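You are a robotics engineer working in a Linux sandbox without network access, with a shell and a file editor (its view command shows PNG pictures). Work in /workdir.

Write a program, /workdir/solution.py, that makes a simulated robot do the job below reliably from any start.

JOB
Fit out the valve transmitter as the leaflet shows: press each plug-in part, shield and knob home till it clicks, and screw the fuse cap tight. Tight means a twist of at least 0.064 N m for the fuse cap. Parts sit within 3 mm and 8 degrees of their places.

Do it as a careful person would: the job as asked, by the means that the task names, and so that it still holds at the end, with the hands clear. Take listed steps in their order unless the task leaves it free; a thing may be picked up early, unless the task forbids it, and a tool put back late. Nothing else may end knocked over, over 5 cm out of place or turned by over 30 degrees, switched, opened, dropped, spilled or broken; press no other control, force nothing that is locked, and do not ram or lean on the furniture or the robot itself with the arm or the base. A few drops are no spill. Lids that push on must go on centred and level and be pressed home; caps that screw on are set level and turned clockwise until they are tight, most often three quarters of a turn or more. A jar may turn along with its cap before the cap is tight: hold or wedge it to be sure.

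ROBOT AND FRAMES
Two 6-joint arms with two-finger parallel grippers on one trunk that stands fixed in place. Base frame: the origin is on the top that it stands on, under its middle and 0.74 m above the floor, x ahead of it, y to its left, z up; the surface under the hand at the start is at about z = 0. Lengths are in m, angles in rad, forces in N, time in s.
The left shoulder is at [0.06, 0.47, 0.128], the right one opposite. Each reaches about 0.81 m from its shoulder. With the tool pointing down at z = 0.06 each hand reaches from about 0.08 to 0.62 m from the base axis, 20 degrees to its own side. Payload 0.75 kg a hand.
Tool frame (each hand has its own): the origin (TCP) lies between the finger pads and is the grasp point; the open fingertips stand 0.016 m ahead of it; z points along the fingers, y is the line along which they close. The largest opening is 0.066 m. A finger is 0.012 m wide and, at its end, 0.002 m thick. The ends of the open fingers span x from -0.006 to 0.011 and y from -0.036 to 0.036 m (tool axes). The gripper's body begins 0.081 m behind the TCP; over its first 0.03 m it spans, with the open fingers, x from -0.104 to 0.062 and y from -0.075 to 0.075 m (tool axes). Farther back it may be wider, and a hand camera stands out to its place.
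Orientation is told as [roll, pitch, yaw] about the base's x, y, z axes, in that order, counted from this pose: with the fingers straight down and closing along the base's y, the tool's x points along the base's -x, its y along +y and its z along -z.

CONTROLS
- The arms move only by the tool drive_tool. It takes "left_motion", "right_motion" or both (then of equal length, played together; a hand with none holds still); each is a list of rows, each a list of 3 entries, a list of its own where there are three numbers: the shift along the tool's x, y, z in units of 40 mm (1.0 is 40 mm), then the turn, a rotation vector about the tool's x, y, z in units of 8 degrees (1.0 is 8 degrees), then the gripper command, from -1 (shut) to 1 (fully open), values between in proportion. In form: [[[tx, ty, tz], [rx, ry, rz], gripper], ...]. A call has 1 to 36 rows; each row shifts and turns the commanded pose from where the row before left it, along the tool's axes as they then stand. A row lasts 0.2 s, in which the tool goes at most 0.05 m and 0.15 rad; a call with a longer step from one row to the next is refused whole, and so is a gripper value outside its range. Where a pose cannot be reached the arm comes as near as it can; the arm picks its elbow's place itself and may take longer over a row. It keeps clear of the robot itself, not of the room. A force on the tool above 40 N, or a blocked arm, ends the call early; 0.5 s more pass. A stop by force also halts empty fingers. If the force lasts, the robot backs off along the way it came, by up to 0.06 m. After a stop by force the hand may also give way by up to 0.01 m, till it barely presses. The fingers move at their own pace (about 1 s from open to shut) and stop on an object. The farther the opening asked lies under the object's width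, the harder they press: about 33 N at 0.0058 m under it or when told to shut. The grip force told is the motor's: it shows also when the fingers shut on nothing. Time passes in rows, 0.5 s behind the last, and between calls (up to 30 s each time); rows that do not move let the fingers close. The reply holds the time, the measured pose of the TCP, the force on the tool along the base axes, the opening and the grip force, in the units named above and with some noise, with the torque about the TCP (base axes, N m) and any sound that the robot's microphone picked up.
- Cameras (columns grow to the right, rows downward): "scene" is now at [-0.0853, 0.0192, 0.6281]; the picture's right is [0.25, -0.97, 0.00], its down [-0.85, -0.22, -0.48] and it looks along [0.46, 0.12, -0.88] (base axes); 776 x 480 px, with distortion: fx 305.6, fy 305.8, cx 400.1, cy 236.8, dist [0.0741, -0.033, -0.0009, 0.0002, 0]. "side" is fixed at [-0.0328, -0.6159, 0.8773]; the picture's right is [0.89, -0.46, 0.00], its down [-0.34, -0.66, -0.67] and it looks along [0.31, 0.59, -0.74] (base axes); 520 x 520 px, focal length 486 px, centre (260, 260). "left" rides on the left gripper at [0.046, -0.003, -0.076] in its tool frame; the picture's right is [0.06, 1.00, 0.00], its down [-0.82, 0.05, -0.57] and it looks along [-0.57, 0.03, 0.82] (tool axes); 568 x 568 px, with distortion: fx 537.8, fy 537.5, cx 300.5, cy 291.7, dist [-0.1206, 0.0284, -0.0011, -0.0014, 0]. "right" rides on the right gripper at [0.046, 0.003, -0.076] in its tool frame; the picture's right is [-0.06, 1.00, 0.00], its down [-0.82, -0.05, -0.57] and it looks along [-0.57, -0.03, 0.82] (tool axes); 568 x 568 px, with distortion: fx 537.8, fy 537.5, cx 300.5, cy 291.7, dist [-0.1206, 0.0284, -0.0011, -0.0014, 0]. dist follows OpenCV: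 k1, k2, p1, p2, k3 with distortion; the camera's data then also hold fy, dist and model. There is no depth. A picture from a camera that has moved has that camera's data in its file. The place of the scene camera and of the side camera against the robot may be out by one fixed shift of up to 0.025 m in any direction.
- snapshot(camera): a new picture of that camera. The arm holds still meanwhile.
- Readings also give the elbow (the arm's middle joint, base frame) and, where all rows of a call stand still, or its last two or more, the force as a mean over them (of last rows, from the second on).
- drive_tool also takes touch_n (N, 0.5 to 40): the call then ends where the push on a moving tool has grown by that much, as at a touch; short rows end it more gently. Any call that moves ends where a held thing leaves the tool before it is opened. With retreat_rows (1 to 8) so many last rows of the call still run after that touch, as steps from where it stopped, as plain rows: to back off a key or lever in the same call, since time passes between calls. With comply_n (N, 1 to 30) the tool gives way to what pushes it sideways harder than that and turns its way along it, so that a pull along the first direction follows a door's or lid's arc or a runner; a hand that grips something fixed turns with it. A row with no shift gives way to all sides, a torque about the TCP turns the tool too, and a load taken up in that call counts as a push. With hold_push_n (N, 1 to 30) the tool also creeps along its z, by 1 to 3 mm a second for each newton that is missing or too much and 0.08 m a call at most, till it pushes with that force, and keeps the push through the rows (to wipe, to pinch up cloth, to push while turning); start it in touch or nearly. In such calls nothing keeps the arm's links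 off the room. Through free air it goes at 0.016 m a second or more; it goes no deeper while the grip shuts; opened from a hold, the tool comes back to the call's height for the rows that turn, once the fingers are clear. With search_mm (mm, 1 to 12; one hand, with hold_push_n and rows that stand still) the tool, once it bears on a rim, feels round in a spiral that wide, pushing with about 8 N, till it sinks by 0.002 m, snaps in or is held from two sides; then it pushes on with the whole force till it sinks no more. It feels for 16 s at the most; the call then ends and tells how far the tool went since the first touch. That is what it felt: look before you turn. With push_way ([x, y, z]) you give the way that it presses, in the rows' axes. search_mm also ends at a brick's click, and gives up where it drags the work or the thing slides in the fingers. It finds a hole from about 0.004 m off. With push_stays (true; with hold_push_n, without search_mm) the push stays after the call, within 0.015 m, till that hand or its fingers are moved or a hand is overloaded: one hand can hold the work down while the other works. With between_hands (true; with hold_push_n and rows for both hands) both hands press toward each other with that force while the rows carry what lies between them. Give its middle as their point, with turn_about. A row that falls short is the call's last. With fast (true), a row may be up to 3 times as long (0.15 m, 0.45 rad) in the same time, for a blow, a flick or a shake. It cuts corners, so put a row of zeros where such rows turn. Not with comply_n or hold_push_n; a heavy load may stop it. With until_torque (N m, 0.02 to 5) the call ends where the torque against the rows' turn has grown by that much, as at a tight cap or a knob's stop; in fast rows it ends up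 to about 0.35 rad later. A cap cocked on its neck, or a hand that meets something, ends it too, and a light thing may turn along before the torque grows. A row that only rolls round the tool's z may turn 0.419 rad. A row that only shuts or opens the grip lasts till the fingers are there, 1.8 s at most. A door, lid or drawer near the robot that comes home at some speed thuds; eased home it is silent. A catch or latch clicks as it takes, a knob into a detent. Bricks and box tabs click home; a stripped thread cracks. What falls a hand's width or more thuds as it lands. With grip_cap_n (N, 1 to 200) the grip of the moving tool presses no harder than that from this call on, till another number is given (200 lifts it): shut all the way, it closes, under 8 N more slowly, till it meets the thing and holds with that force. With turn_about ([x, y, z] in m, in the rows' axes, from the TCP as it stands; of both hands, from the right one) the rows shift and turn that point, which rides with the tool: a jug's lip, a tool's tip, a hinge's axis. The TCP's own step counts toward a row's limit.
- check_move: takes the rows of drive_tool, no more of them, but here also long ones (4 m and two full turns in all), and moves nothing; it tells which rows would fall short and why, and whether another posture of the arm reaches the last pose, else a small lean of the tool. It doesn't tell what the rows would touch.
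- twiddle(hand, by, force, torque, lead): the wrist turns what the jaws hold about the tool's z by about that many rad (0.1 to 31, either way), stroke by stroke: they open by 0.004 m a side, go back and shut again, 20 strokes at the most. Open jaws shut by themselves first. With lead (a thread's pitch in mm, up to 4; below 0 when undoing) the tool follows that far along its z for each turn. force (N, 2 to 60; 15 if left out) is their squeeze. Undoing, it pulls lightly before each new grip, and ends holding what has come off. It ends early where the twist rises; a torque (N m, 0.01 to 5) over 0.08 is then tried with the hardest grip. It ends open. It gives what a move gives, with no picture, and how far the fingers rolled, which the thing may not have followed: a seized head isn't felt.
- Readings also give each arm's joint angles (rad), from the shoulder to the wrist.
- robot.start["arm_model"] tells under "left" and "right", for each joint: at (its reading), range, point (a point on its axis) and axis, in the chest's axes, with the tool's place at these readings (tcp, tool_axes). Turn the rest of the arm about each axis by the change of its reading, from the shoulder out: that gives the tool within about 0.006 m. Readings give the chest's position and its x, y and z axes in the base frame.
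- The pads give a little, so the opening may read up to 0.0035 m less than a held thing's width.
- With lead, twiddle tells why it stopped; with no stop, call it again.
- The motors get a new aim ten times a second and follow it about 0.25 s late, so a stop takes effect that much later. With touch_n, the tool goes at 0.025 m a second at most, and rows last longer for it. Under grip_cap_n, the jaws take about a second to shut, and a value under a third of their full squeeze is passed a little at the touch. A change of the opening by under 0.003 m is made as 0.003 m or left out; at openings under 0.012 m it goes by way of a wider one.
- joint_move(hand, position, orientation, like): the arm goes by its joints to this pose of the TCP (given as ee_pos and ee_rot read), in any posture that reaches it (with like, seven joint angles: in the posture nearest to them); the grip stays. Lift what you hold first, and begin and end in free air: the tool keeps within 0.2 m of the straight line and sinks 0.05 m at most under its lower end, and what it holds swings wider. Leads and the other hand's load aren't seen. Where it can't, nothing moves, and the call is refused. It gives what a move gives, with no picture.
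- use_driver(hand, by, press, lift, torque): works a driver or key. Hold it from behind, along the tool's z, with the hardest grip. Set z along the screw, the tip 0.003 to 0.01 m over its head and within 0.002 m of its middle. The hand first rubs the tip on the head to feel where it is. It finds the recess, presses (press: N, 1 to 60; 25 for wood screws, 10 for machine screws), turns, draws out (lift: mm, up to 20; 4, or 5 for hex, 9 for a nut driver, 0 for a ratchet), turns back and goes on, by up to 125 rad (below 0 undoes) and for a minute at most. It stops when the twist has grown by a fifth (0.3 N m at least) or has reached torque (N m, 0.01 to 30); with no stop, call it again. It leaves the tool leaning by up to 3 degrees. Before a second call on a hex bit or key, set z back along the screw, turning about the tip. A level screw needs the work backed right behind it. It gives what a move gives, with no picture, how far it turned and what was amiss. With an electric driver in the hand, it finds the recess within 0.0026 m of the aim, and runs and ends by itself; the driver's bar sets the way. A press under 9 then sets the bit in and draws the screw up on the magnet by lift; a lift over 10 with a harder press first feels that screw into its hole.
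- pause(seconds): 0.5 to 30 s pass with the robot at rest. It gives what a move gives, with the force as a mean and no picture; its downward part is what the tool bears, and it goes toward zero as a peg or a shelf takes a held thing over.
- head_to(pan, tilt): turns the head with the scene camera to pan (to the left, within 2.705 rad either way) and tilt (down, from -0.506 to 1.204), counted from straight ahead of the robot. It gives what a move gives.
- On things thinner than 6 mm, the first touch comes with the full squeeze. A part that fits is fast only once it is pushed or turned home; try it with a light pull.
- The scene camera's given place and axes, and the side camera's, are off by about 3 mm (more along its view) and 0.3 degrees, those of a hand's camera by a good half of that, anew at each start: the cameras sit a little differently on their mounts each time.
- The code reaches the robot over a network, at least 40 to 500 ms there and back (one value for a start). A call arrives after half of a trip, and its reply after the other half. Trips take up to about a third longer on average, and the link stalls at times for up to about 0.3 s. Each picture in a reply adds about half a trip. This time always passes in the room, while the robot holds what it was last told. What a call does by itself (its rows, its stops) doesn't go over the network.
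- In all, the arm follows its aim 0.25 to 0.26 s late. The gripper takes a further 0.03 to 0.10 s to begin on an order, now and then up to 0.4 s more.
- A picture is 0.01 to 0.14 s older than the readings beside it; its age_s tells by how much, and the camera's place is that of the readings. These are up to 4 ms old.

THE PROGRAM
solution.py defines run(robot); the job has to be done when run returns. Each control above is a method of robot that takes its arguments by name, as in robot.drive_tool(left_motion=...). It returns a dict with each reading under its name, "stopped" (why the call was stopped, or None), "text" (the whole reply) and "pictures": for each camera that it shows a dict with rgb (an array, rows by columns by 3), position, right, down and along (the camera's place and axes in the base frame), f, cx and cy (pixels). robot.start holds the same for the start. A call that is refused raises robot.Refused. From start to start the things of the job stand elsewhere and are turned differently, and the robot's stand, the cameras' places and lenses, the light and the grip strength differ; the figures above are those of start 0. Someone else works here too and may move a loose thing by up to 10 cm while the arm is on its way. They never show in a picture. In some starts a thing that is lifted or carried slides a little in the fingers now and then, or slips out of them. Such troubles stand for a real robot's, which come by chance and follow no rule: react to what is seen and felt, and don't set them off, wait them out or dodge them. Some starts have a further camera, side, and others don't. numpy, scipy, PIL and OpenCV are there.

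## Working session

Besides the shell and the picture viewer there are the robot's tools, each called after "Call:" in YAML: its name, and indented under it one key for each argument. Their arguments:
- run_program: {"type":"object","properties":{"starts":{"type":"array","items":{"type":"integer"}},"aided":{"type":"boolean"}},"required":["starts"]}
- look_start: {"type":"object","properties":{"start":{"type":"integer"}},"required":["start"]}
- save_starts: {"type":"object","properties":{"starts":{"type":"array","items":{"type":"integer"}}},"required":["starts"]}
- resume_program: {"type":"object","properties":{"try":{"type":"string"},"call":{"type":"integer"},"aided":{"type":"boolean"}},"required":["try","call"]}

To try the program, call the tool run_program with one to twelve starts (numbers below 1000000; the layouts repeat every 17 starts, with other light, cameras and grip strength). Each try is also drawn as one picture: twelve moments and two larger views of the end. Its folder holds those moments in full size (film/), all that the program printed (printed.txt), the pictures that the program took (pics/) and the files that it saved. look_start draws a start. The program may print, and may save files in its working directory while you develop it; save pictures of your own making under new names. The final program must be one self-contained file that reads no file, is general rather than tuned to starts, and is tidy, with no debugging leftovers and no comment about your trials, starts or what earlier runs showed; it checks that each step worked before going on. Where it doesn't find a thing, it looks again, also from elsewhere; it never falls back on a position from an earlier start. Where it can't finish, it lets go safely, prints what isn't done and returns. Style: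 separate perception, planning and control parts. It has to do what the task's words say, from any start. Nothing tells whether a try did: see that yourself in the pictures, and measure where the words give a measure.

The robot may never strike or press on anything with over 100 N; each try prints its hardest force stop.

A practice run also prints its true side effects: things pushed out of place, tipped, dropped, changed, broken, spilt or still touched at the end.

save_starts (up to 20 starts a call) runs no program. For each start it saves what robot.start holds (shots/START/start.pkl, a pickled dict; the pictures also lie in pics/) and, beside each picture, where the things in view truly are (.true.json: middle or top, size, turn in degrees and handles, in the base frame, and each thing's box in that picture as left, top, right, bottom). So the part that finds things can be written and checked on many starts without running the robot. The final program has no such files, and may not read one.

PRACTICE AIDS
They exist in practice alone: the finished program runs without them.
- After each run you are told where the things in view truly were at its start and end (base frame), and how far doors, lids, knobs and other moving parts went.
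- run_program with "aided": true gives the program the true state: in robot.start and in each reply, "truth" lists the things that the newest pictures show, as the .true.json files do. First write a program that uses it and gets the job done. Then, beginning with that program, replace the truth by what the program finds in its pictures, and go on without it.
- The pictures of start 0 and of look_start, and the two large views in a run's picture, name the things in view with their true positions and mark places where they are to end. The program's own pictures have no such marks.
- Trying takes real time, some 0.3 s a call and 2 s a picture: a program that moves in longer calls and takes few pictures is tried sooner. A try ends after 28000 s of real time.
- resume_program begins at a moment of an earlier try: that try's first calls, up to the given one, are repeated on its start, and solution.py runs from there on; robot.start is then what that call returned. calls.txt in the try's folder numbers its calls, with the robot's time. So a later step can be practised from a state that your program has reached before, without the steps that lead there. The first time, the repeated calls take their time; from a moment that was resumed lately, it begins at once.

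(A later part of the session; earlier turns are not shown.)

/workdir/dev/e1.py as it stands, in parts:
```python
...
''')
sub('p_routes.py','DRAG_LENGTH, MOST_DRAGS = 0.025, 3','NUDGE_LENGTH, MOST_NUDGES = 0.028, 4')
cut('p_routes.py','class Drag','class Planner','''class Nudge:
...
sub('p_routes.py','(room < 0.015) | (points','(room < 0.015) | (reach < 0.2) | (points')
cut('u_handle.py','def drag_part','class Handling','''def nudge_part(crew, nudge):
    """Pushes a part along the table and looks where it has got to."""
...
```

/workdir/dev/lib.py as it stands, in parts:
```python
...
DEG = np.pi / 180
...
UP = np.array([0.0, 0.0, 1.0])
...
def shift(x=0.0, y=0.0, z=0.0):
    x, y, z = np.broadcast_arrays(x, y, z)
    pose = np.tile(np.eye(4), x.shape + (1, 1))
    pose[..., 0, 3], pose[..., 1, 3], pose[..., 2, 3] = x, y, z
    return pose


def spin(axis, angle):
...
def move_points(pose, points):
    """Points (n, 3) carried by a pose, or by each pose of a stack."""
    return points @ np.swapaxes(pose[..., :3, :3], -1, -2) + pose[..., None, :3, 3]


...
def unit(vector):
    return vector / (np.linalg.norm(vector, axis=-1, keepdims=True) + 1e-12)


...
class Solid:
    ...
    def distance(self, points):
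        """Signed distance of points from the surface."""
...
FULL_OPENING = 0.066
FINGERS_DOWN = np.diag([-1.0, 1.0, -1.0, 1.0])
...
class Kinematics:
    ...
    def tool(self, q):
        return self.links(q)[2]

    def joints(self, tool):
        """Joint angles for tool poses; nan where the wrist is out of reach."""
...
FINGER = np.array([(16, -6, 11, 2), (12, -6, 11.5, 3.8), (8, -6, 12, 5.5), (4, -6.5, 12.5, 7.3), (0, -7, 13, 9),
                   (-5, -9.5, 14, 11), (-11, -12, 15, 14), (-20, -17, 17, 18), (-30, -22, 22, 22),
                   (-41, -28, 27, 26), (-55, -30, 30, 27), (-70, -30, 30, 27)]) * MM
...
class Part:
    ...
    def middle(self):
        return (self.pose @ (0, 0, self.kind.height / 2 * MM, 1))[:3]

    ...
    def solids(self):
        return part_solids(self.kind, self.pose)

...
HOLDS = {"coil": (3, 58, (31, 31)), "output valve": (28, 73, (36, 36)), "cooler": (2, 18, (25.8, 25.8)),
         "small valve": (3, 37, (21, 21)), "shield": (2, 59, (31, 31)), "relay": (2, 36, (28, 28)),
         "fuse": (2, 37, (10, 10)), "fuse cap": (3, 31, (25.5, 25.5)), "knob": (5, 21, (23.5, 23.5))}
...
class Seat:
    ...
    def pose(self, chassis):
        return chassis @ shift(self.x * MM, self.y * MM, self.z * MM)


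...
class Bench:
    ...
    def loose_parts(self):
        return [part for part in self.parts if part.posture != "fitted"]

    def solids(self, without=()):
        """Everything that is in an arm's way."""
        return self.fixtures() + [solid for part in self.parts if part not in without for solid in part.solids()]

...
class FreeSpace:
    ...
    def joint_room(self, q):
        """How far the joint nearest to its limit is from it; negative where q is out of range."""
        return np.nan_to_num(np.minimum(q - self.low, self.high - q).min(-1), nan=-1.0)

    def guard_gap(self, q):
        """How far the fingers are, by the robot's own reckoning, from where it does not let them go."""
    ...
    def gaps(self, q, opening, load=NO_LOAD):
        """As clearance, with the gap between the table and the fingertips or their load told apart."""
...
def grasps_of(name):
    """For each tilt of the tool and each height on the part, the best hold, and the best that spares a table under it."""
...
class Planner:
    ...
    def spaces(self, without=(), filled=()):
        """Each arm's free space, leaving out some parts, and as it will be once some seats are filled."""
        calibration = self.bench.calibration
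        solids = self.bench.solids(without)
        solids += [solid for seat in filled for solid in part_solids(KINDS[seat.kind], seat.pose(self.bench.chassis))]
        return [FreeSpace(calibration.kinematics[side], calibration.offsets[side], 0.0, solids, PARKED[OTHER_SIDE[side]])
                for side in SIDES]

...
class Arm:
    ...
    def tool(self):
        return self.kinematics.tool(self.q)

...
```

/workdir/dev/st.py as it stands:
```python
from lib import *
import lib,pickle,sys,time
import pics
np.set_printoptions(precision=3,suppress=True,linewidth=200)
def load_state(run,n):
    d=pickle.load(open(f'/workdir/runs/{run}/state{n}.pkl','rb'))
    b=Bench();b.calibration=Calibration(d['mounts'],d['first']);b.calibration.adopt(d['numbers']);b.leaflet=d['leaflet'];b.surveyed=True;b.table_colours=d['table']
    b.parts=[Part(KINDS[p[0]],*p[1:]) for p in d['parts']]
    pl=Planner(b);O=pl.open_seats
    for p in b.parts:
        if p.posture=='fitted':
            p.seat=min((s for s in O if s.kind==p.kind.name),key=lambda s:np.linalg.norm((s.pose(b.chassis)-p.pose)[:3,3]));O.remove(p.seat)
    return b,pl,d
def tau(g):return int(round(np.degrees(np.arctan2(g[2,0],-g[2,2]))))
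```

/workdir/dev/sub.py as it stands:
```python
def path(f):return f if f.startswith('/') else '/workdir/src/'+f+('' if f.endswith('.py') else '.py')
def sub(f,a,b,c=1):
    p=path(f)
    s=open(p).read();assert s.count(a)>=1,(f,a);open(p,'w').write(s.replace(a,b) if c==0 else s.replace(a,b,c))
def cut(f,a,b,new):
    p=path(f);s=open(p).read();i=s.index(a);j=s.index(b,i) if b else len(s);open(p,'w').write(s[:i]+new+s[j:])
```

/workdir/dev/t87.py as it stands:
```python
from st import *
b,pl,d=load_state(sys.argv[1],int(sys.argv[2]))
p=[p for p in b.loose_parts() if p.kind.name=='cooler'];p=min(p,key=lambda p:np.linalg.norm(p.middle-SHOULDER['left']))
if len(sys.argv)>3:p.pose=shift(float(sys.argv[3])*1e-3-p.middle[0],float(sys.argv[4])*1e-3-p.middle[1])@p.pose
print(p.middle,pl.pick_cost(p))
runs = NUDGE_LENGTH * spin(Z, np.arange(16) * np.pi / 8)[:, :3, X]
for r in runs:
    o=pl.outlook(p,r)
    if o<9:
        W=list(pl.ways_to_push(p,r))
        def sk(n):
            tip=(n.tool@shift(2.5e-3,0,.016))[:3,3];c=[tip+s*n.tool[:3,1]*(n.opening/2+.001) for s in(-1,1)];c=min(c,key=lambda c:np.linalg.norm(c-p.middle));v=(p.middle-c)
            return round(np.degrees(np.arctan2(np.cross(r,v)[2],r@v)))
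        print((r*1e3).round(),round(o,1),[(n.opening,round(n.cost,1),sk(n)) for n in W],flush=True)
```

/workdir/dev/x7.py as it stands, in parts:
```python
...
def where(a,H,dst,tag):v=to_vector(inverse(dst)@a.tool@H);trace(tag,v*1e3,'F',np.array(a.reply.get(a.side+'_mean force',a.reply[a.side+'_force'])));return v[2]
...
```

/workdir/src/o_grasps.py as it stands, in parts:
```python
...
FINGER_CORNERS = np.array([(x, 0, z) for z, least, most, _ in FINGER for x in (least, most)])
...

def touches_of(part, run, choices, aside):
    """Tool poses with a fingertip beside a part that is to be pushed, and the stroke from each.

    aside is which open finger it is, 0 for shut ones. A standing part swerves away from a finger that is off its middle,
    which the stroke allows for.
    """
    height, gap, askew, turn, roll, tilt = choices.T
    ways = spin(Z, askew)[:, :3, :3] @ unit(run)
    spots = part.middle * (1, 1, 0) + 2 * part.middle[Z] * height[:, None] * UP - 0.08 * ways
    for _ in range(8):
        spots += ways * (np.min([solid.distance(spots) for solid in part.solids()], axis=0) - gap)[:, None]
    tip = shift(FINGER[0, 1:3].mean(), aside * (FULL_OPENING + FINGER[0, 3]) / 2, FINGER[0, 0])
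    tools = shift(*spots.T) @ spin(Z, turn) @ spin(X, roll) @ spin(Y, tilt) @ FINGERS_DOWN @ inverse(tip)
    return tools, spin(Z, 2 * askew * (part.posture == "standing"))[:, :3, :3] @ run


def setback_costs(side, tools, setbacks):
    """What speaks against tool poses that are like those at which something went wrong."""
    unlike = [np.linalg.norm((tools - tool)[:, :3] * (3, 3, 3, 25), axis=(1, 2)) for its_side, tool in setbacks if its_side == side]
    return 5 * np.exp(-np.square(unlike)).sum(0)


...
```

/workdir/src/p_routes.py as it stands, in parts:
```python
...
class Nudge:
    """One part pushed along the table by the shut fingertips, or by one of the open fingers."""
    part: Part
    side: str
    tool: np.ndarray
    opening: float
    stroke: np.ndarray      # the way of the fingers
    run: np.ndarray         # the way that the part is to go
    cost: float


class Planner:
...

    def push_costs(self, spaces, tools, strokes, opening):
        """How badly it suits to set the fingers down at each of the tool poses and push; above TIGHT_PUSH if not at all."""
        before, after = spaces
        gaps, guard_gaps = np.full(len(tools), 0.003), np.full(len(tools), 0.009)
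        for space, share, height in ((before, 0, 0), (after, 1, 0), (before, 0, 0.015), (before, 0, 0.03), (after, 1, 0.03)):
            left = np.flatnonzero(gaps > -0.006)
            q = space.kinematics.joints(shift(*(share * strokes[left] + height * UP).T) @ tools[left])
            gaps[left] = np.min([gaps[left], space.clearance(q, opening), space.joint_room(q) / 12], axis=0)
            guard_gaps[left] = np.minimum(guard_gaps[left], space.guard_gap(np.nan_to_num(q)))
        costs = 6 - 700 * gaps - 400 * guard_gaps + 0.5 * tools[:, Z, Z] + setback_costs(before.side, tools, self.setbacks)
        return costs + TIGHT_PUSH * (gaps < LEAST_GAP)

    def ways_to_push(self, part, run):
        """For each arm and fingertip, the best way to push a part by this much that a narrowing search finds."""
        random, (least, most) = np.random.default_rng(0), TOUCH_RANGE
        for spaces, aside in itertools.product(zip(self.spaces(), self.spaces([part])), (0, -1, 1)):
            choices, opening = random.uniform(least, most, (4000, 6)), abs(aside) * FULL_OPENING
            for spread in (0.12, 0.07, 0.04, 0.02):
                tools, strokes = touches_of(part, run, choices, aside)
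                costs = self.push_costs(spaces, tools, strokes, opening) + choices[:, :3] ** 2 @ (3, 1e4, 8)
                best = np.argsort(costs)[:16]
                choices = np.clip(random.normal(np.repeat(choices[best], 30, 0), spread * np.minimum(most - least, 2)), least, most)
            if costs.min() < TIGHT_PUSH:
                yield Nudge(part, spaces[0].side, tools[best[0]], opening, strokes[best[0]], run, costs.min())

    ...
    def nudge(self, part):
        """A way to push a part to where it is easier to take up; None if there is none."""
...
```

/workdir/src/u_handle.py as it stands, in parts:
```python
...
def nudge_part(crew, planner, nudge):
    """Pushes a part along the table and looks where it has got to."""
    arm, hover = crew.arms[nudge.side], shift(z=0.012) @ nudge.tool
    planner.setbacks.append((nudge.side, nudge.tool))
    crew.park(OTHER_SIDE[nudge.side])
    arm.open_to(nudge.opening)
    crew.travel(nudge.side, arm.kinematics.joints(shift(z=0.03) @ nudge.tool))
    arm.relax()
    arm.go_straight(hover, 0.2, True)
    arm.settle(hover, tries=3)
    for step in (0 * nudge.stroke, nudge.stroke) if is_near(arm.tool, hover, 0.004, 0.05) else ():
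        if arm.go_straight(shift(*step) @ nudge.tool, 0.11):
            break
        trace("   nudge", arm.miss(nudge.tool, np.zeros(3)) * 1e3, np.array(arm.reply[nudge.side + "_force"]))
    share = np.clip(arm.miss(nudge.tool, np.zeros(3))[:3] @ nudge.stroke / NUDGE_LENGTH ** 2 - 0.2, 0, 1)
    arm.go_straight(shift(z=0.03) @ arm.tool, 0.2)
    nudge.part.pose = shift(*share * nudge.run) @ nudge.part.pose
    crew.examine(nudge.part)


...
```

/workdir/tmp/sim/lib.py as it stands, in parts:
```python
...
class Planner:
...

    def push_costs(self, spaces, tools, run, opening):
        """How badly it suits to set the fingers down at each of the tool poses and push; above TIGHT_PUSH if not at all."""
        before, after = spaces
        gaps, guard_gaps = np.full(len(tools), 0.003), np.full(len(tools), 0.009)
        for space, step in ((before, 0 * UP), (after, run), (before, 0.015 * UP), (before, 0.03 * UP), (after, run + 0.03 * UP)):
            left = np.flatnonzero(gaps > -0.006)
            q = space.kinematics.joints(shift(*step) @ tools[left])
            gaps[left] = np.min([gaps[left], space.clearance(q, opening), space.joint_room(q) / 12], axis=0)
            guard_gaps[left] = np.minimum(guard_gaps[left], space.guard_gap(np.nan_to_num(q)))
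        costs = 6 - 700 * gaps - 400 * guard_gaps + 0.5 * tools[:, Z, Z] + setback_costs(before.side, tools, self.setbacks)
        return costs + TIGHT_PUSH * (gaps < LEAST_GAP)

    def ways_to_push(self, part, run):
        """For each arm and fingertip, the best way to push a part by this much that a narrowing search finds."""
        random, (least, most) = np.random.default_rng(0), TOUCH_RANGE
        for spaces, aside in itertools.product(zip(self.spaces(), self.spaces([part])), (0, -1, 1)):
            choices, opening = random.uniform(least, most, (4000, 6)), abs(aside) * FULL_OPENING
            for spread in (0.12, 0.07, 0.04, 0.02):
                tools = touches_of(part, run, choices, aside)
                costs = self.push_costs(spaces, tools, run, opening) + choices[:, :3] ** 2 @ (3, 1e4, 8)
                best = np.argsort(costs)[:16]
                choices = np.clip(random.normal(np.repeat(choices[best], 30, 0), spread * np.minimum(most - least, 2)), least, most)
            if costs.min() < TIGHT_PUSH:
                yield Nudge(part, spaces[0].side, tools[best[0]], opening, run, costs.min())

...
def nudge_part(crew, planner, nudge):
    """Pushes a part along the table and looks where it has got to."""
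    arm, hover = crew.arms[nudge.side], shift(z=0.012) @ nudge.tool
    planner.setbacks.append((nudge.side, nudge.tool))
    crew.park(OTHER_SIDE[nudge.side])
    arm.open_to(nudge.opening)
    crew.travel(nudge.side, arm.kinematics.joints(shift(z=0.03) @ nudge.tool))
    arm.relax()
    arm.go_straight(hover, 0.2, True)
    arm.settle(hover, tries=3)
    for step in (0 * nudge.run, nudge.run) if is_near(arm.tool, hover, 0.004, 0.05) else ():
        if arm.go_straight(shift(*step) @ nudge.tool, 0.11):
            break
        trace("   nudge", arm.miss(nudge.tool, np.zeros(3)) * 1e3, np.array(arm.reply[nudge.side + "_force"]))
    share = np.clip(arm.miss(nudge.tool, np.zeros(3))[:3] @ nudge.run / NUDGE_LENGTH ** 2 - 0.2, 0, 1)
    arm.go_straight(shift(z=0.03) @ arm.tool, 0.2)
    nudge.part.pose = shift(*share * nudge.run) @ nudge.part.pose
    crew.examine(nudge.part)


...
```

Call:
run_program:
  starts: [141,39,22,56,31,48]
  aided: true

```text
start 141: the program ran to its end; ended at 693 s after 213 calls; force stops 0; side effects: none; picture: runs/050_start141/film.png
truly, at the start (base frame, m): anode cooler middle [0.131, 0.15, 0.009], turned -34.0 degrees; anode cooler middle [0.02, 0.346, 0.009], turned -140.0 degrees; cartridge fuse middle [0.432, -0.273, 0.019], turned -145.0 degrees; output valve middle [0.14, 0.211, 0.019], turned 82.0 degrees; output valve middle [0.235, 0.477, 0.018], turned -127.0 degrees; tank coil middle [0.564, 0.348, 0.015], turned 7.0 degrees; antenna relay middle [0.435, 0.085, 0.014], turned -169.0 degrees; small valve middle [0.41, -0.321, 0.01], turned 101.0 degrees; valve shield middle [0.381, -0.21, 0.016], turned -71.0 degrees; small valve middle [0.327, -0.353, 0.01], turned -175.0 degrees; valve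 shield middle [0.27, -0.343, 0.016], turned -101.0 degrees; small valve middle [0.279, -0.442, 0.01], turned -85.0 degrees; valve shield middle [0.392, -0.414, 0.016], turned -6.0 degrees; red crystal middle [0.136, -0.349, 0.005], turned -173.0 degrees; yellow crystal middle [0.151, -0.214, 0.005], turned -137.0 degrees; blue crystal middle [0.343, -0.272, 0.005], turned -104.0 degrees
truly, at the end (base frame, m): anode cooler middle [0.131, 0.15, 0.009], turned -34.0 degrees; anode cooler middle [0.02, 0.346, 0.009], turned -140.0 degrees; cartridge fuse middle [0.432, -0.273, 0.019], turned -145.0 degrees; output valve middle [0.14, 0.211, 0.019], turned 82.0 degrees; output valve middle [0.446, 0.337, 0.018], turned -180.0 degrees; tank coil middle [0.564, 0.348, 0.015], turned 7.0 degrees; antenna relay middle [0.435, 0.085, 0.014], turned -169.0 degrees; small valve middle [0.41, -0.321, 0.01], turned 101.0 degrees; valve shield middle [0.381, -0.21, 0.016], turned -71.0 degrees; small valve middle [0.327, -0.353, 0.01], turned -175.0 degrees; valve shield middle [0.27, -0.343, 0.016], turned -101.0 degrees; small valve middle [0.279, -0.442, 0.01], turned -85.0 degrees; valve shield middle [0.392, -0.414, 0.016], turned -6.0 degrees; red crystal middle [0.389, -0.518, 0.005], turned 0.0 degrees; yellow crystal middle [0.151, -0.214, 0.005], turned -137.0 degrees; blue crystal middle [0.343, -0.272, 0.005], turned -104.0 degrees
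MOVED OUT

start 39: the program ran to its end; ended at 700 s after 222 calls; force stops 0; side effects: none; picture: runs/050_start39/film.png
truly, at the start (base frame, m): anode cooler middle [0.131, 0.15, 0.009], turned -34.0 degrees; anode cooler middle [0.02, 0.346, 0.009], turned -140.0 degrees; cartridge fuse middle [0.432, -0.273, 0.019], turned -145.0 degrees; output valve middle [0.14, 0.211, 0.019], turned 82.0 degrees; output valve middle [0.235, 0.477, 0.018], turned -127.0 degrees; tank coil middle [0.564, 0.348, 0.015], turned 7.0 degrees; antenna relay middle [0.435, 0.085, 0.014], turned -169.0 degrees; small valve middle [0.41, -0.321, 0.01], turned 101.0 degrees; valve shield middle [0.381, -0.21, 0.016], turned -71.0 degrees; small valve middle [0.327, -0.353, 0.01], turned -175.0 degrees; valve shield middle [0.27, -0.343, 0.016], turned -101.0 degrees; small valve middle [0.279, -0.442, 0.01], turned -85.0 degrees; valve shield middle [0.392, -0.414, 0.016], turned -6.0 degrees; red crystal middle [0.136, -0.349, 0.005], turned -173.0 degrees; yellow crystal middle [0.151, -0.214, 0.005], turned -137.0 degrees; blue crystal middle [0.343, -0.272, 0.005], turned -104.0 degrees
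truly, at the end (base frame, m): anode cooler middle [0.131, 0.15, 0.009], turned -34.0 degrees; anode cooler middle [-0.037, 0.324, 0.009], turned -130.0 degrees; cartridge fuse middle [0.432, -0.273, 0.019], turned -145.0 degrees; output valve middle [0.14, 0.211, 0.019], turned 82.0 degrees; output valve middle [0.447, 0.336, 0.018], turned 180.0 degrees; tank coil middle [0.564, 0.348, 0.015], turned 7.0 degrees; antenna relay middle [0.435, 0.085, 0.014], turned -169.0 degrees; small valve middle [0.41, -0.321, 0.01], turned 101.0 degrees; valve shield middle [0.381, -0.21, 0.016], turned -71.0 degrees; small valve middle [0.327, -0.353, 0.01], turned -175.0 degrees; valve shield middle [0.27, -0.343, 0.016], turned -101.0 degrees; small valve middle [0.279, -0.442, 0.01], turned -85.0 degrees; valve shield middle [0.392, -0.414, 0.016], turned -6.0 degrees; red crystal middle [0.388, -0.518, 0.005], turned 0.0 degrees; yellow crystal middle [0.151, -0.214, 0.005], turned -137.0 degrees; blue crystal middle [0.343, -0.272, 0.005], turned -104.0 degrees
Trying again: the left arm does not get through.
MOVED OUT

start 22: the program ran to its end; ended at 820 s after 282 calls; force stops 0; side effects: none; picture: runs/050_start22/film.png
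truly, at the start (base frame, m): anode cooler middle [0.131, 0.15, 0.009], turned -34.0 degrees; anode cooler middle [0.02, 0.346, 0.009], turned -140.0 degrees; cartridge fuse middle [0.432, -0.273, 0.019], turned -145.0 degrees; output valve middle [0.14, 0.211, 0.019], turned 82.0 degrees; output valve middle [0.235, 0.477, 0.018], turned -127.0 degrees; tank coil middle [0.564, 0.348, 0.015], turned 7.0 degrees; antenna relay middle [0.435, 0.085, 0.014], turned -169.0 degrees; small valve middle [0.41, -0.321, 0.01], turned 101.0 degrees; valve shield middle [0.381, -0.21, 0.016], turned -71.0 degrees; small valve middle [0.327, -0.353, 0.01], turned -175.0 degrees; valve shield middle [0.27, -0.343, 0.016], turned -101.0 degrees; small valve middle [0.279, -0.442, 0.01], turned -85.0 degrees; valve shield middle [0.392, -0.414, 0.016], turned -6.0 degrees; red crystal middle [0.136, -0.349, 0.005], turned -173.0 degrees; yellow crystal middle [0.151, -0.214, 0.005], turned -137.0 degrees; blue crystal middle [0.343, -0.272, 0.005], turned -104.0 degrees
truly, at the end (base frame, m): anode cooler middle [0.131, 0.15, 0.009], turned -34.0 degrees; anode cooler middle [-0.059, 0.358, 0.009], turned -135.0 degrees; cartridge fuse middle [0.432, -0.273, 0.019], turned -145.0 degrees; output valve middle [0.14, 0.211, 0.019], turned 82.0 degrees; output valve middle [0.447, 0.336, 0.018], turned 180.0 degrees; tank coil middle [0.564, 0.348, 0.015], turned 7.0 degrees; antenna relay middle [0.435, 0.085, 0.014], turned -169.0 degrees; small valve middle [0.41, -0.321, 0.01], turned 101.0 degrees; valve shield middle [0.381, -0.21, 0.016], turned -71.0 degrees; small valve middle [0.327, -0.353, 0.01], turned -175.0 degrees; valve shield middle [0.27, -0.343, 0.016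], turned -101.0 degrees; small valve middle [0.279, -0.442, 0.01], turned -85.0 degrees; valve shield middle [0.392, -0.414, 0.016], turned -6.0 degrees; red crystal middle [0.388, -0.518, 0.005], turned 0.0 degrees; yellow crystal middle [0.151, -0.214, 0.005], turned -137.0 degrees; blue crystal middle [0.343, -0.272, 0.005], turned -104.0 degrees
Trying again: the left arm does not get through.
MOVED OUT

start 56: the program ran to its end; ended at 842 s after 270 calls; force stops 0; side effects: none; picture: runs/050_start56/film.png
truly, at the start (base frame, m): anode cooler middle [0.131, 0.15, 0.009], turned -34.0 degrees; anode cooler middle [0.02, 0.346, 0.009], turned -140.0 degrees; cartridge fuse middle [0.432, -0.273, 0.019], turned -145.0 degrees; output valve middle [0.14, 0.211, 0.019], turned 82.0 degrees; output valve middle [0.235, 0.477, 0.018], turned -127.0 degrees; tank coil middle [0.564, 0.348, 0.015], turned 7.0 degrees; antenna relay middle [0.435, 0.085, 0.014], turned -169.0 degrees; small valve middle [0.41, -0.321, 0.01], turned 101.0 degrees; valve shield middle [0.381, -0.21, 0.016], turned -71.0 degrees; small valve middle [0.327, -0.353, 0.01], turned -175.0 degrees; valve shield middle [0.27, -0.343, 0.016], turned -101.0 degrees; small valve middle [0.279, -0.442, 0.01], turned -85.0 degrees; valve shield middle [0.392, -0.414, 0.016], turned -6.0 degrees; red crystal middle [0.136, -0.349, 0.005], turned -173.0 degrees; yellow crystal middle [0.151, -0.214, 0.005], turned -137.0 degrees; blue crystal middle [0.343, -0.272, 0.005], turned -104.0 degrees
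truly, at the end (base frame, m): anode cooler middle [0.131, 0.15, 0.009], turned -34.0 degrees; anode cooler middle [0.308, 0.44, 0.013], turned 150.0 degrees; cartridge fuse middle [0.432, -0.273, 0.019], turned -145.0 degrees; output valve middle [0.14, 0.211, 0.019], turned 82.0 degrees; output valve middle [0.447, 0.336, 0.018], turned 180.0 degrees; tank coil middle [0.564, 0.348, 0.015], turned 7.0 degrees; antenna relay middle [0.435, 0.085, 0.014], turned -169.0 degrees; small valve middle [0.41, -0.321, 0.01], turned 101.0 degrees; valve shield middle [0.381, -0.21, 0.016], turned -71.0 degrees; small valve middle [0.327, -0.353, 0.01], turned -175.0 degrees; valve shield middle [0.27, -0.343, 0.016], turned -101.0 degrees; small valve middle [0.279, -0.442, 0.01], turned -85.0 degrees; valve shield middle [0.392, -0.414, 0.016], turned -6.0 degrees; red crystal middle [0.389, -0.518, 0.005], turned 0.0 degrees; yellow crystal middle [0.151, -0.214, 0.005], turned -137.0 degrees; blue crystal middle [0.343, -0.272, 0.005], turned -104.0 degrees
Trying again: the left arm does not get through.
Trying again: the left arm does not get through.
Trying again: the left arm does not get through.
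MOVED OUT

start 31: the program ran to its end; ended at 407 s after 132 calls; force stops 0; side effects: none; picture: runs/050_start31/film.png
truly, at the start (base frame, m): anode cooler middle [0.431, 0.145, 0.009], turned -90.0 degrees; anode cooler middle [0.177, 0.433, 0.009], turned -83.0 degrees; cartridge fuse middle [0.379, -0.247, 0.019], turned -33.0 degrees; output valve middle [0.438, 0.372, 0.018], turned 3.0 degrees; output valve middle [0.294, 0.496, 0.018], turned -132.0 degrees; tank coil middle [0.509, 0.259, 0.015], turned -136.0 degrees; antenna relay middle [0.127, 0.203, 0.014], turned 170.0 degrees; small valve middle [0.449, 0.001, 0.01], turned -56.0 degrees; valve shield middle [0.391, -0.483, 0.016], turned -152.0 degrees; small valve middle [0.084, -0.07, 0.01], turned 27.0 degrees; valve shield middle [0.445, -0.078, 0.016], turned 85.0 degrees; small valve middle [0.495, -0.366, 0.01], turned -175.0 degrees; valve shield middle [0.411, -0.394, 0.016], turned 124.0 degrees; red crystal middle [0.237, -0.437, 0.005], turned -72.0 degrees; yellow crystal middle [0.309, -0.387, 0.005], turned 127.0 degrees; blue crystal middle [0.247, -0.39, 0.005], turned -106.0 degrees
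truly, at the end (base frame, m): anode cooler middle [0.431, 0.145, 0.009], turned -90.0 degrees; anode cooler middle [0.388, 0.52, 0.009], turned -83.0 degrees; cartridge fuse middle [0.379, -0.247, 0.019], turned -33.0 degrees; output valve middle [0.438, 0.372, 0.018], turned 3.0 degrees; output valve middle [0.294, 0.496, 0.018], turned -132.0 degrees; tank coil middle [0.509, 0.259, 0.015], turned -136.0 degrees; antenna relay middle [0.127, 0.203, 0.014], turned 170.0 degrees; small valve middle [0.449, 0.001, 0.01], turned -56.0 degrees; valve shield middle [0.391, -0.483, 0.016], turned -152.0 degrees; small valve middle [0.084, -0.07, 0.01], turned 27.0 degrees; valve shield middle [0.445, -0.078, 0.016], turned 85.0 degrees; small valve middle [0.495, -0.366, 0.01], turned -175.0 degrees; valve shield middle [0.411, -0.394, 0.016], turned 124.0 degrees; red crystal middle [0.237, -0.437, 0.005], turned -72.0 degrees; yellow crystal middle [0.309, -0.387, 0.005], turned 127.0 degrees; blue crystal middle [0.247, -0.39, 0.005], turned -106.0 degrees
MOVED OUT

start 48: the program ran to its end; ended at 439 s after 141 calls; force stops 0; side effects: none; picture: runs/050_start48/film.png
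truly, at the start (base frame, m): anode cooler middle [0.431, 0.145, 0.009], turned -90.0 degrees; anode cooler middle [0.177, 0.433, 0.009], turned -83.0 degrees; cartridge fuse middle [0.379, -0.247, 0.019], turned -33.0 degrees; output valve middle [0.438, 0.372, 0.018], turned 3.0 degrees; output valve middle [0.294, 0.496, 0.018], turned -132.0 degrees; tank coil middle [0.509, 0.259, 0.015], turned -136.0 degrees; antenna relay middle [0.127, 0.203, 0.014], turned 170.0 degrees; small valve middle [0.449, 0.001, 0.01], turned -56.0 degrees; valve shield middle [0.391, -0.483, 0.016], turned -152.0 degrees; small valve middle [0.084, -0.07, 0.01], turned 27.0 degrees; valve shield middle [0.445, -0.078, 0.016], turned 85.0 degrees; small valve middle [0.495, -0.366, 0.01], turned -175.0 degrees; valve shield middle [0.411, -0.394, 0.016], turned 124.0 degrees; red crystal middle [0.237, -0.437, 0.005], turned -72.0 degrees; yellow crystal middle [0.309, -0.387, 0.005], turned 127.0 degrees; blue crystal middle [0.247, -0.39, 0.005], turned -106.0 degrees
truly, at the end (base frame, m): anode cooler middle [0.448, 0.224, 0.009], turned -109.0 degrees; anode cooler middle [0.388, 0.52, 0.009], turned -83.0 degrees; cartridge fuse middle [0.379, -0.247, 0.019], turned -33.0 degrees; output valve middle [0.438, 0.372, 0.018], turned 3.0 degrees; output valve middle [0.294, 0.496, 0.018], turned -132.0 degrees; tank coil middle [0.509, 0.259, 0.015], turned -136.0 degrees; antenna relay middle [0.127, 0.203, 0.014], turned 170.0 degrees; small valve middle [0.449, 0.001, 0.01], turned -56.0 degrees; valve shield middle [0.391, -0.483, 0.016], turned -152.0 degrees; small valve middle [0.084, -0.07, 0.01], turned 27.0 degrees; valve shield middle [0.445, -0.078, 0.016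], turned 85.0 degrees; small valve middle [0.495, -0.366, 0.01], turned -175.0 degrees; valve shield middle [0.411, -0.394, 0.016], turned 124.0 degrees; red crystal middle [0.237, -0.437, 0.005], turned -72.0 degrees; yellow crystal middle [0.309, -0.387, 0.005], turned 127.0 degrees; blue crystal middle [0.247, -0.39, 0.005], turned -106.0 degrees
MOVED OUT
```

```bash
cd /workdir && for s in 39 22 56; do echo "== $s"; sed 's/  */ /g' runs/050_start$s/out.txt | cut -c1-170 | grep -a -v "way round\|track\|^ \[\|in hand\|slide\|TRUE" | sed -n '/^AT cooler/,$p' | grep -a "^AT\|DRAG\|nudge\|STOPPED\|TROUBLE\|MOVE\|examine\|out of reach\|settle" | uniq | head -48; done
```

```text
== 39
AT cooler [ 17.6 345.4 9.1] inf
DRAG cooler left [-22.6 -22.6 0. ] [[-18. -78.9 -58.8 4.3]
 STOPPED out of reach
travel left 2 out of reach [ 33.4 -14.2 -16.8 10.9 9.5 61.3]
 STOPPED out of reach
travel left 2 out of reach [ 29.1 -14.1 -16.2 11. 9. 56.1]
 STOPPED out of reach
travel left 2 out of reach [ 30.1 -14.2 -15.1 10.1 9.5 57. ]
TROUBLE the left arm does not get through
AT cooler [ 17.6 345.4 9.1] inf
DRAG cooler left [-22.6 -22.6 0. ] [[ 2.9 -70.3 -71.1 1.9]
 settle [ 0.3 -1.1 3.3 -12.5 -4.6 4.6] [ 2.2 -20.2 0.6 -2. 5.2 -3.5]
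 settle [-0.2 -0.5 1.4 -7.5 -1.3 -0.8] [-1.3 -8.9 0.2 -1.2 1.8 0.5]
 nudge [-0.8 -0.2 1.8 -5. -0.8 -0.7] [-1.3 0.9 -0.8]
 nudge [-29.8 -10.4 0.9 -0.7 -3.1 0.1] [ 0.8 -2. -3.9]
 examine cooler 1.023 2
AT red crystal [ 133.5 -347.9 5.2] 4.461
MOVE #133 t=443.9 red crystal lying [ 133.5 -347.9 5.2] right tau -75 [-15. 0. 23.] -> lying [ 386.5 -508.6 4.5] cost 44.401 35.0 35.0 cpu 156
 settle [ 0.2 -0.7 0. -4.7 3. 1. ] [-3.2 2.1 -1.1 0.6 3.9 -5.2]
 settle [-0.6 -1.1 0.3 1.2 0.8 -1.3] [-0.2 -6.1 3.9 1.8 1.3 -0.4]
AT cooler [-10.9 333.7 8.9] inf
DRAG cooler left [-22.6 -22.6 0. ] [[ 0.6 61.3 -79. -0.4]
 settle [-0.5 2.1 -1.7 6.4 3.1 1. ] [ 2.2 7.6 6.2 0.2 -4.8 4.8]
 settle [-0.3 1.4 -0.7 -0.7 2.8 1.4] [ 3.1 1.3 5.7 -0.7 -3.4 6.7]
 settle [-0.2 1.2 -0.7 0.2 1.1 0.3] [ 1.8 1.2 4.4 0.3 -3.1 4.2]
 settle [-0.1 0.9 -0.7 -1.8 1.2 0.3] [ 2.1 0.9 3.9 -0. -3.4 5.6]
 nudge [ 0.1 0.2 -1.7 3.5 -1.7 -0. ] [-1. 0.6 -0.5]
 nudge [-30.3 -10. 0.2 -6.2 -2.8 0. ] [ 0.5 -0.3 0.2]
 examine cooler 0.0 0
AT knob [ 76.6 -307.3 11.3] 2.802
MOVE #175 t=589.4 knob standing [ 76.6 -307.3 11.3] right tau 35 [ 5. 0. 23.] -> standing [ 306.5 -520.7 0. ] cost 21.893 39.5 39.5 cpu 197
 settle [-0.1 -0.5 -0.3 -5.5 0.2 -0.3] [ 0.8 2.9 -0.5 -1.7 1.6 3.3]
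 settle [-0.3 -0.5 0.2 0.3 0.9 1.8] [ 0.3 -1.4 1.5 -0. 0.6 -1.7]
AT output valve [229.7 479.6 17.1] 2.122
MOVE #199 t=643.8 output valve lying [229.7 479.6 17.1] left tau 115 [ 6. 0. 45.1] -> lying [446. 291.8 18. ] cost 20.557 52.0 52.0 cpu 207
 settle [ 0.2 0.1 -0.8 -0.5 2.5 2. ] [ 1.7 4.7 -0.8 -0.9 -1.6 0.1]
 settle [-0.1 0. -0.9 -2.3 0.6 -6.1] [-0.1 2. 1.9 0.6 -4.8 5.3]
AT small valve [ 280.4 -442.8 9.9] 2.012
== 22
AT cooler [ 17.3 345.7 9.2] inf
DRAG cooler left [-22.6 -22.6 0. ] [[-17.2 -75.8 -62.9 4.5]
 STOPPED out of reach
travel left 3 out of reach [ 30.2 -20.1 -9.7 -5.6 8.3 94.8]
 STOPPED out of reach
travel left 2 out of reach [ 26.2 -20.4 -8.3 -3.9 7.4 85.6]
 STOPPED out of reach
travel left 2 out of reach [ 23.3 -19.9 -7.5 -2.9 7.9 77. ]
TROUBLE the left arm does not get through
AT cooler [ 17.3 345.7 9.2] inf
DRAG cooler left [-22.6 -22.6 0. ] [[ 11.3 -65.3 -74.9 2. ]
 STOPPED out of reach
travel left 2 out of reach [ 12.7 -3.5 -6.1 118.1 -7.6 281.7]
 settle [-0.1 0.2 3. -5.7 1.7 -3. ] [ -0. -13.1 0.6 0.7 9.5 0.3]
 nudge [ 0.3 0.8 2.4 3.1 -2. -0.8] [0.7 0.7 1.4]
 nudge [-30.3 -6.9 0.6 4.4 0.3 1.2] [ 0.8 0.9 -1.1]
 examine cooler 1.064 2
AT red crystal [ 133.4 -348.3 4.6] 4.724
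MOVE #129 t=383.4 red crystal lying [ 133.4 -348.3 4.6] right tau 105 [15. 0. 3.] -> lying [ 386.2 -508.7 4.5] cost 44.703 35.0 35.0 cpu 159
 examine red crystal 0.851 3
AT red crystal [ 133.6 -347.7 4.7] 4.521
MOVE #136 t=431.2 red crystal lying [ 133.6 -347.7 4.7] right tau -75 [-15. 0. 23.] -> lying [ 386.2 -508.7 4.5] cost 44.462 35.0 35.0 cpu 181
 settle [-0.5 -1.2 0.1 -2.8 0.8 0.5] [ 0.8 -2.5 2.5 0.2 3. -0.2]
 settle [ 0.2 0.3 -0. 2.4 -0.4 1. ] [-0.5 -0.9 0.3 -0.1 -2. -1.3]
 settle [-0.4 0.2 0.5 -0.8 -1.9 1.2] [ 4.6 -1.5 -0.7 -1.1 2.9 4.2]
AT knob [ 76.4 -306.7 11.5] 2.795
MOVE #160 t=496.1 knob standing [ 76.4 -306.7 11.5] right tau 35 [ 5. 0. 23.] -> standing [ 306.2 -520.7 0. ] cost 21.887 39.5 39.5 cpu 192
 settle [-0.6 -0.9 0.2 -1.4 -0.3 -1.6] [ 0.4 -3.4 3.2 0.2 0.5 2.4]
 settle [-0.2 -0.6 -0.7 -1.3 -2.9 2.1] [ 2.4 0.3 2.3 -2.3 -3.6 1.8]
AT cooler [-61. 357.7 8.9] inf
NO MOVE
 examine blue crystal 0.914 2
AT output valve [229.8 479.7 16.5] 2.125
MOVE #259 t=764.8 output valve lying [229.8 479.7 16.5] left tau 115 [ 6. 0. 45.1] -> lying [446. 291.7 18. ] cost 20.56 52.0 52.0 cpu 292
 settle [ 0.2 0.1 -1. 0.9 -1.1 -1.7] [-0.8 2.5 1.8 1.7 -5.1 -1.1]
 settle [ 0.3 -0.3 -0.3 -1.6 -2.2 -3.5] [-1.2 -0.3 1. 0.1 -3.6 1.9]
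AT small valve [ 280.6 -442.8 9.9] 2.01
== 56
AT cooler [ 17.3 345.5 9.2] inf
DRAG cooler left [-22.6 -22.6 0. ] [[-19.4 -77.3 -60.4 4.5]
 STOPPED out of reach
travel left 3 out of reach [ 5.8 -8.4 -6.5 0.4 3.8 0.3]
 STOPPED out of reach
travel left 2 out of reach [ 5.9 -9.6 -4.6 0.4 3.1 0.5]
 STOPPED out of reach
travel left 2 out of reach [ 5.4 -9.5 -3.9 0.8 3.2 1.6]
TROUBLE the left arm does not get through
AT cooler [ 17.3 345.5 9.2] inf
DRAG cooler left [-22.6 -22.6 0. ] [[ 12.6 -70.4 -69.9 1.8]
 STOPPED out of reach
travel left 2 out of reach [ 19.8 34.4 -10.2 116.9 0.9 264.7]
 STOPPED out of reach
travel left 2 out of reach [ 17. 33.6 -8.1 104.6 1.5 232.9]
 STOPPED out of reach
travel left 2 out of reach [ 17.1 33.1 -7.2 103.3 1.5 225.7]
TROUBLE the left arm does not get through
AT cooler [ 17.3 345.5 9.2] inf
DRAG cooler left [-22.6 -22.6 0. ] [[ 4.3 82.6 -56.2 4.2]
 STOPPED out of reach
travel left 3 out of reach [ 16.5 -2.7 -20.1 -9.3 25.3 -28.4]
 STOPPED out of reach
travel left 2 out of reach [ 13.1 -4.1 -17.8 -7.7 24.9 -26.6]
 STOPPED out of reach
travel left 2 out of reach [ 14.2 -3.8 -15.9 -7.8 23.8 -23. ]
TROUBLE the left arm does not get through
AT cooler [ 17.3 345.5 9.2] inf
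DRAG cooler left [-22.6 -22.6 0. ] [[ 43.3 -57.8 -69.1 2.2]
 STOPPED out of reach
 settle [-0.8 1.1 17.6 12.2 -7.1 15.5] [ 2.4 -65.5 0.7 -0.3 57.5 -48.9]
 settle [-0.1 0.1 1.5 2.5 -2. 4.3] [ 0.8 -6.2 1.2 -0.8 3.9 -6.8]
 nudge [-0.7 1.8 -0.3 -0.8 0.3 1.7] [-0.4 2.7 -1. ]
 nudge [-30.6 -7.1 0.9 0.9 -2.4 -1. ] [ 1.3 -1.9 -1.1]
 examine cooler 0.892 2
AT red crystal [ 133.4 -348. 5. ] 4.591
MOVE #155 t=499.8 red crystal lying [ 133.4 -348. 5. ] right tau 105 [15. 0. 3.] -> lying [ 386.3 -508.6 4.5] cost 44.571 35.0 35.0 cpu 206
 examine red crystal 0.717 3
AT red crystal [ 133.6 -347.7 5. ] 4.483
MOVE #162 t=546.8 red crystal lying [ 133.6 -347.7 5. ] right tau -75 [-15. 0. 23.] -> lying [ 386.3 -508.6 4.5] cost 44.425 35.0 35.0 cpu 234
 settle [-1.1 -1.3 0.2 -0.7 2.8 -0.1] [ 0.7 -4.9 3.7 3.1 2.6 -1.5]
 settle [-0.6 0.2 0.6 1.6 1.2 1.4] [ 1.7 -2.8 -0.4 2. 2. -1.2]
 settle [-0.1 -0.1 0.2 0.4 0. 0.6] [ 0.4 -1.5 0.4 0.2 0.7 -0.4]
AT cooler [ 0.8 330. 8.9] inf
DRAG cooler left [-22.6 -22.6 0. ] [[ -0.4 64.1 -76.8 0.6]
 settle [-0.7 0.4 -0.2 -3. -0.3 0.7] [-1.1 -2.2 3.5 -2.5 -3.5 2.3]
 nudge [-0.4 0.9 0.3 1.5 2. -2.5] [-0.3 1.4 0.7]
 nudge [-23.3 -20.6 -1.4 5. 2.5 2.9] [ 1.5 0.5 -2.1]
```

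```bash
cd /workdir/dev && export OMP_NUM_THREADS=1 OPENBLAS_NUM_THREADS=1; cat > t88.py <<'E'
from st import *
b,pl,d=load_state('047_start141',4)
p=[p for p in b.loose_parts() if p.kind.name=='cooler'][0]
sp=pl.spaces([p])[0];G=grasps_of('cooler');print(HOLDS['cooler'],len(G.poses))
for lat in (0,.009,.017):
  for roll in (0,.15,.3):
    best=[]
    for turn in np.arange(0,360,3)*DEG:
      for sg in (1,-1):
        T=p.pose@shift(z=.009)@spin(Z,turn)@spin(X,sg*roll)@shift(z=-.009)@G.poses@shift(y=sg*lat)
        q=sp.kinematics.joints(T);room=sp.joint_room(q);i=np.flatnonzero(room>0.01)
        if not len(i):continue
        g=sp.guard_gap(q[i]);i=i[g>-.008]
        if not len(i):continue
        c,tip=sp.gaps(q[i],.031+2*lat);m=np.where(tip>.0008,c,-1)
        k=m.argmax();best.append((m[k],turn/DEG,tau(G.poses[i[k]]),G.costs[i[k]],room[i[k]],sp.guard_gap(q[i[k]][None])[0],sg))
    print(lat,roll,np.array(sorted(best)[-1])*(1e3,1,1,1,1,1e3,1) if best else None,flush=True)
E
time python t88.py
```

```text
(2, 18, (25.8, 25.8)) 1315
0 0 [ -5.794 312.     50.      2.164   0.014  -5.794   1.   ]
0 0.15 [ -0.565 306.     45.      2.189   0.021  -0.565  -1.   ]
0 0.3 [  5.825 117.    -50.      4.892   0.027   5.825   1.   ]
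0.009 0 [ -2.972 315.     50.      2.947   0.015  -2.972  -1.   ]
0.009 0.15 [ -0.825 309.     45.      2.189   0.015  -0.825  -1.   ]
0.009 0.3 [  5.678 120.    -60.      3.874   0.011   5.678   1.   ]
0.017 0 [ -1.138 318.     50.      3.804   0.018  -1.138  -1.   ]
0.017 0.15 [  0.801 312.     50.      3.804   0.033   0.801  -1.   ]
0.017 0.3 [  5.579 123.    -60.      3.874   0.016   6.642   1.   ]
real	0m20.829s
user	0m19.953s
sys	0m0.673s
```

```bash
cd /workdir && export OMP_NUM_THREADS=1 OPENBLAS_NUM_THREADS=1; cat > tmp/e.py <<'E'
import sys;sys.path.insert(0,'dev')
from sub import *
s=open('src/o_grasps.py').read()
a=s.index('def touches_of');b=s.index('def setback_costs')
s=s[:a]+'''def touches_of(part, run, choices, aside):
    """Tool poses with a fingertip beside a part that is to be pushed; aside is which open finger it is, 0 for shut ones."""
    height, gap, askew, turn, roll, tilt = choices.T
    ways = spin(Z, askew)[:, :3, :3] @ unit(run)
    turns = spin(Z, turn) @ spin(X, roll) @ spin(Y, tilt) @ FINGERS_DOWN
    tip = np.array([FINGER[0, 1:3].mean(), 0, FINGER[0, 0]])
    edges = move_points(turns, np.r_[[tip], FINGER_CORNERS[:10]] - tip)
    spots = part.middle * (1, 1, 0) + 2 * part.middle[Z] * height[:, None] * UP - 0.08 * ways
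    for _ in range(8):
        apart = np.min([solid.distance(spots[:, None] + edges).min(1) for solid in part.solids()], axis=0)
        spots += ways * (apart - gap)[:, None]
    return shift(*spots.T) @ turns @ shift(*-tip) @ shift(y=-aside * (FULL_OPENING + FINGER[0, 3]) / 2)


'''+s[b:]
open('src/o_grasps.py','w').write(s)
sub('p_routes.py','''    stroke: np.ndarray      # the way of the fingers
    run: np.ndarray         # the way that the part is to go
''','''    run: np.ndarray
''')
sub('p_routes.py','''tools, strokes, opening):''','''tools, run, opening):''')
sub('p_routes.py','''shift(*(share * strokes[left] + height * UP).T)''','''shift(*share * run + height * UP)''')
sub('p_routes.py','''                tools, strokes = touches_of(part, run, choices, aside)
                costs = self.push_costs(spaces, tools, strokes, opening)''','''                tools = touches_of(part, run, choices, aside)
                costs = self.push_costs(spaces, tools, run, opening)''')
sub('p_routes.py','strokes[best[0]], ','')
sub('u_handle.py','(0 * nudge.stroke, nudge.stroke)','(0 * nudge.run, nudge.run)')
sub('u_handle.py','[:3] @ nudge.stroke / NUDGE','[:3] @ nudge.run / NUDGE')
E
python tmp/e.py && python dev/build.py && cd dev && python - <<'E'
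s=open('t87.py').read()
s=s.replace("if o<9:","if o<6:").replace("round(n.cost,1),sk(n))","round(n.cost,1),sk(n),gg(n),round(np.degrees(np.arccos(-n.tool[2,2]))))").replace("runs =","sp=pl.spaces([p])[0]\ndef gg(n):return [round(1e3*sp.guard_gap(sp.kinematics.joints(shift(*s)@n.tool)[None])[0]) for s in (0*UP,.015*UP,.03*UP,n.run)]\nruns =")
open('t87.py','w').write(s)
E
(time python t87.py 047_start141 4) 2>&1 | sed 's/np.float64//g'
```

```text
[0.017 0.346 0.009] inf
[32.  0.  0.] 2.9 []
[-23. -23.   0.] 2.4 [(0.0, (4.0), -17, [8, 5, 4, 34], 55), (0.066, (5.4), -16, [14, 7, 2, 32], 62)]
[-12. -30.   0.] 1.2 []
[ -0. -32.   0.] 0.7 []
[ 12. -30.   0.] 0.2 []
[ 23. -23.   0.] 0.2 []
[ 30. -12.   0.] 0.5 []

real	0m28.895s
user	0m26.973s
sys	0m1.796s
```

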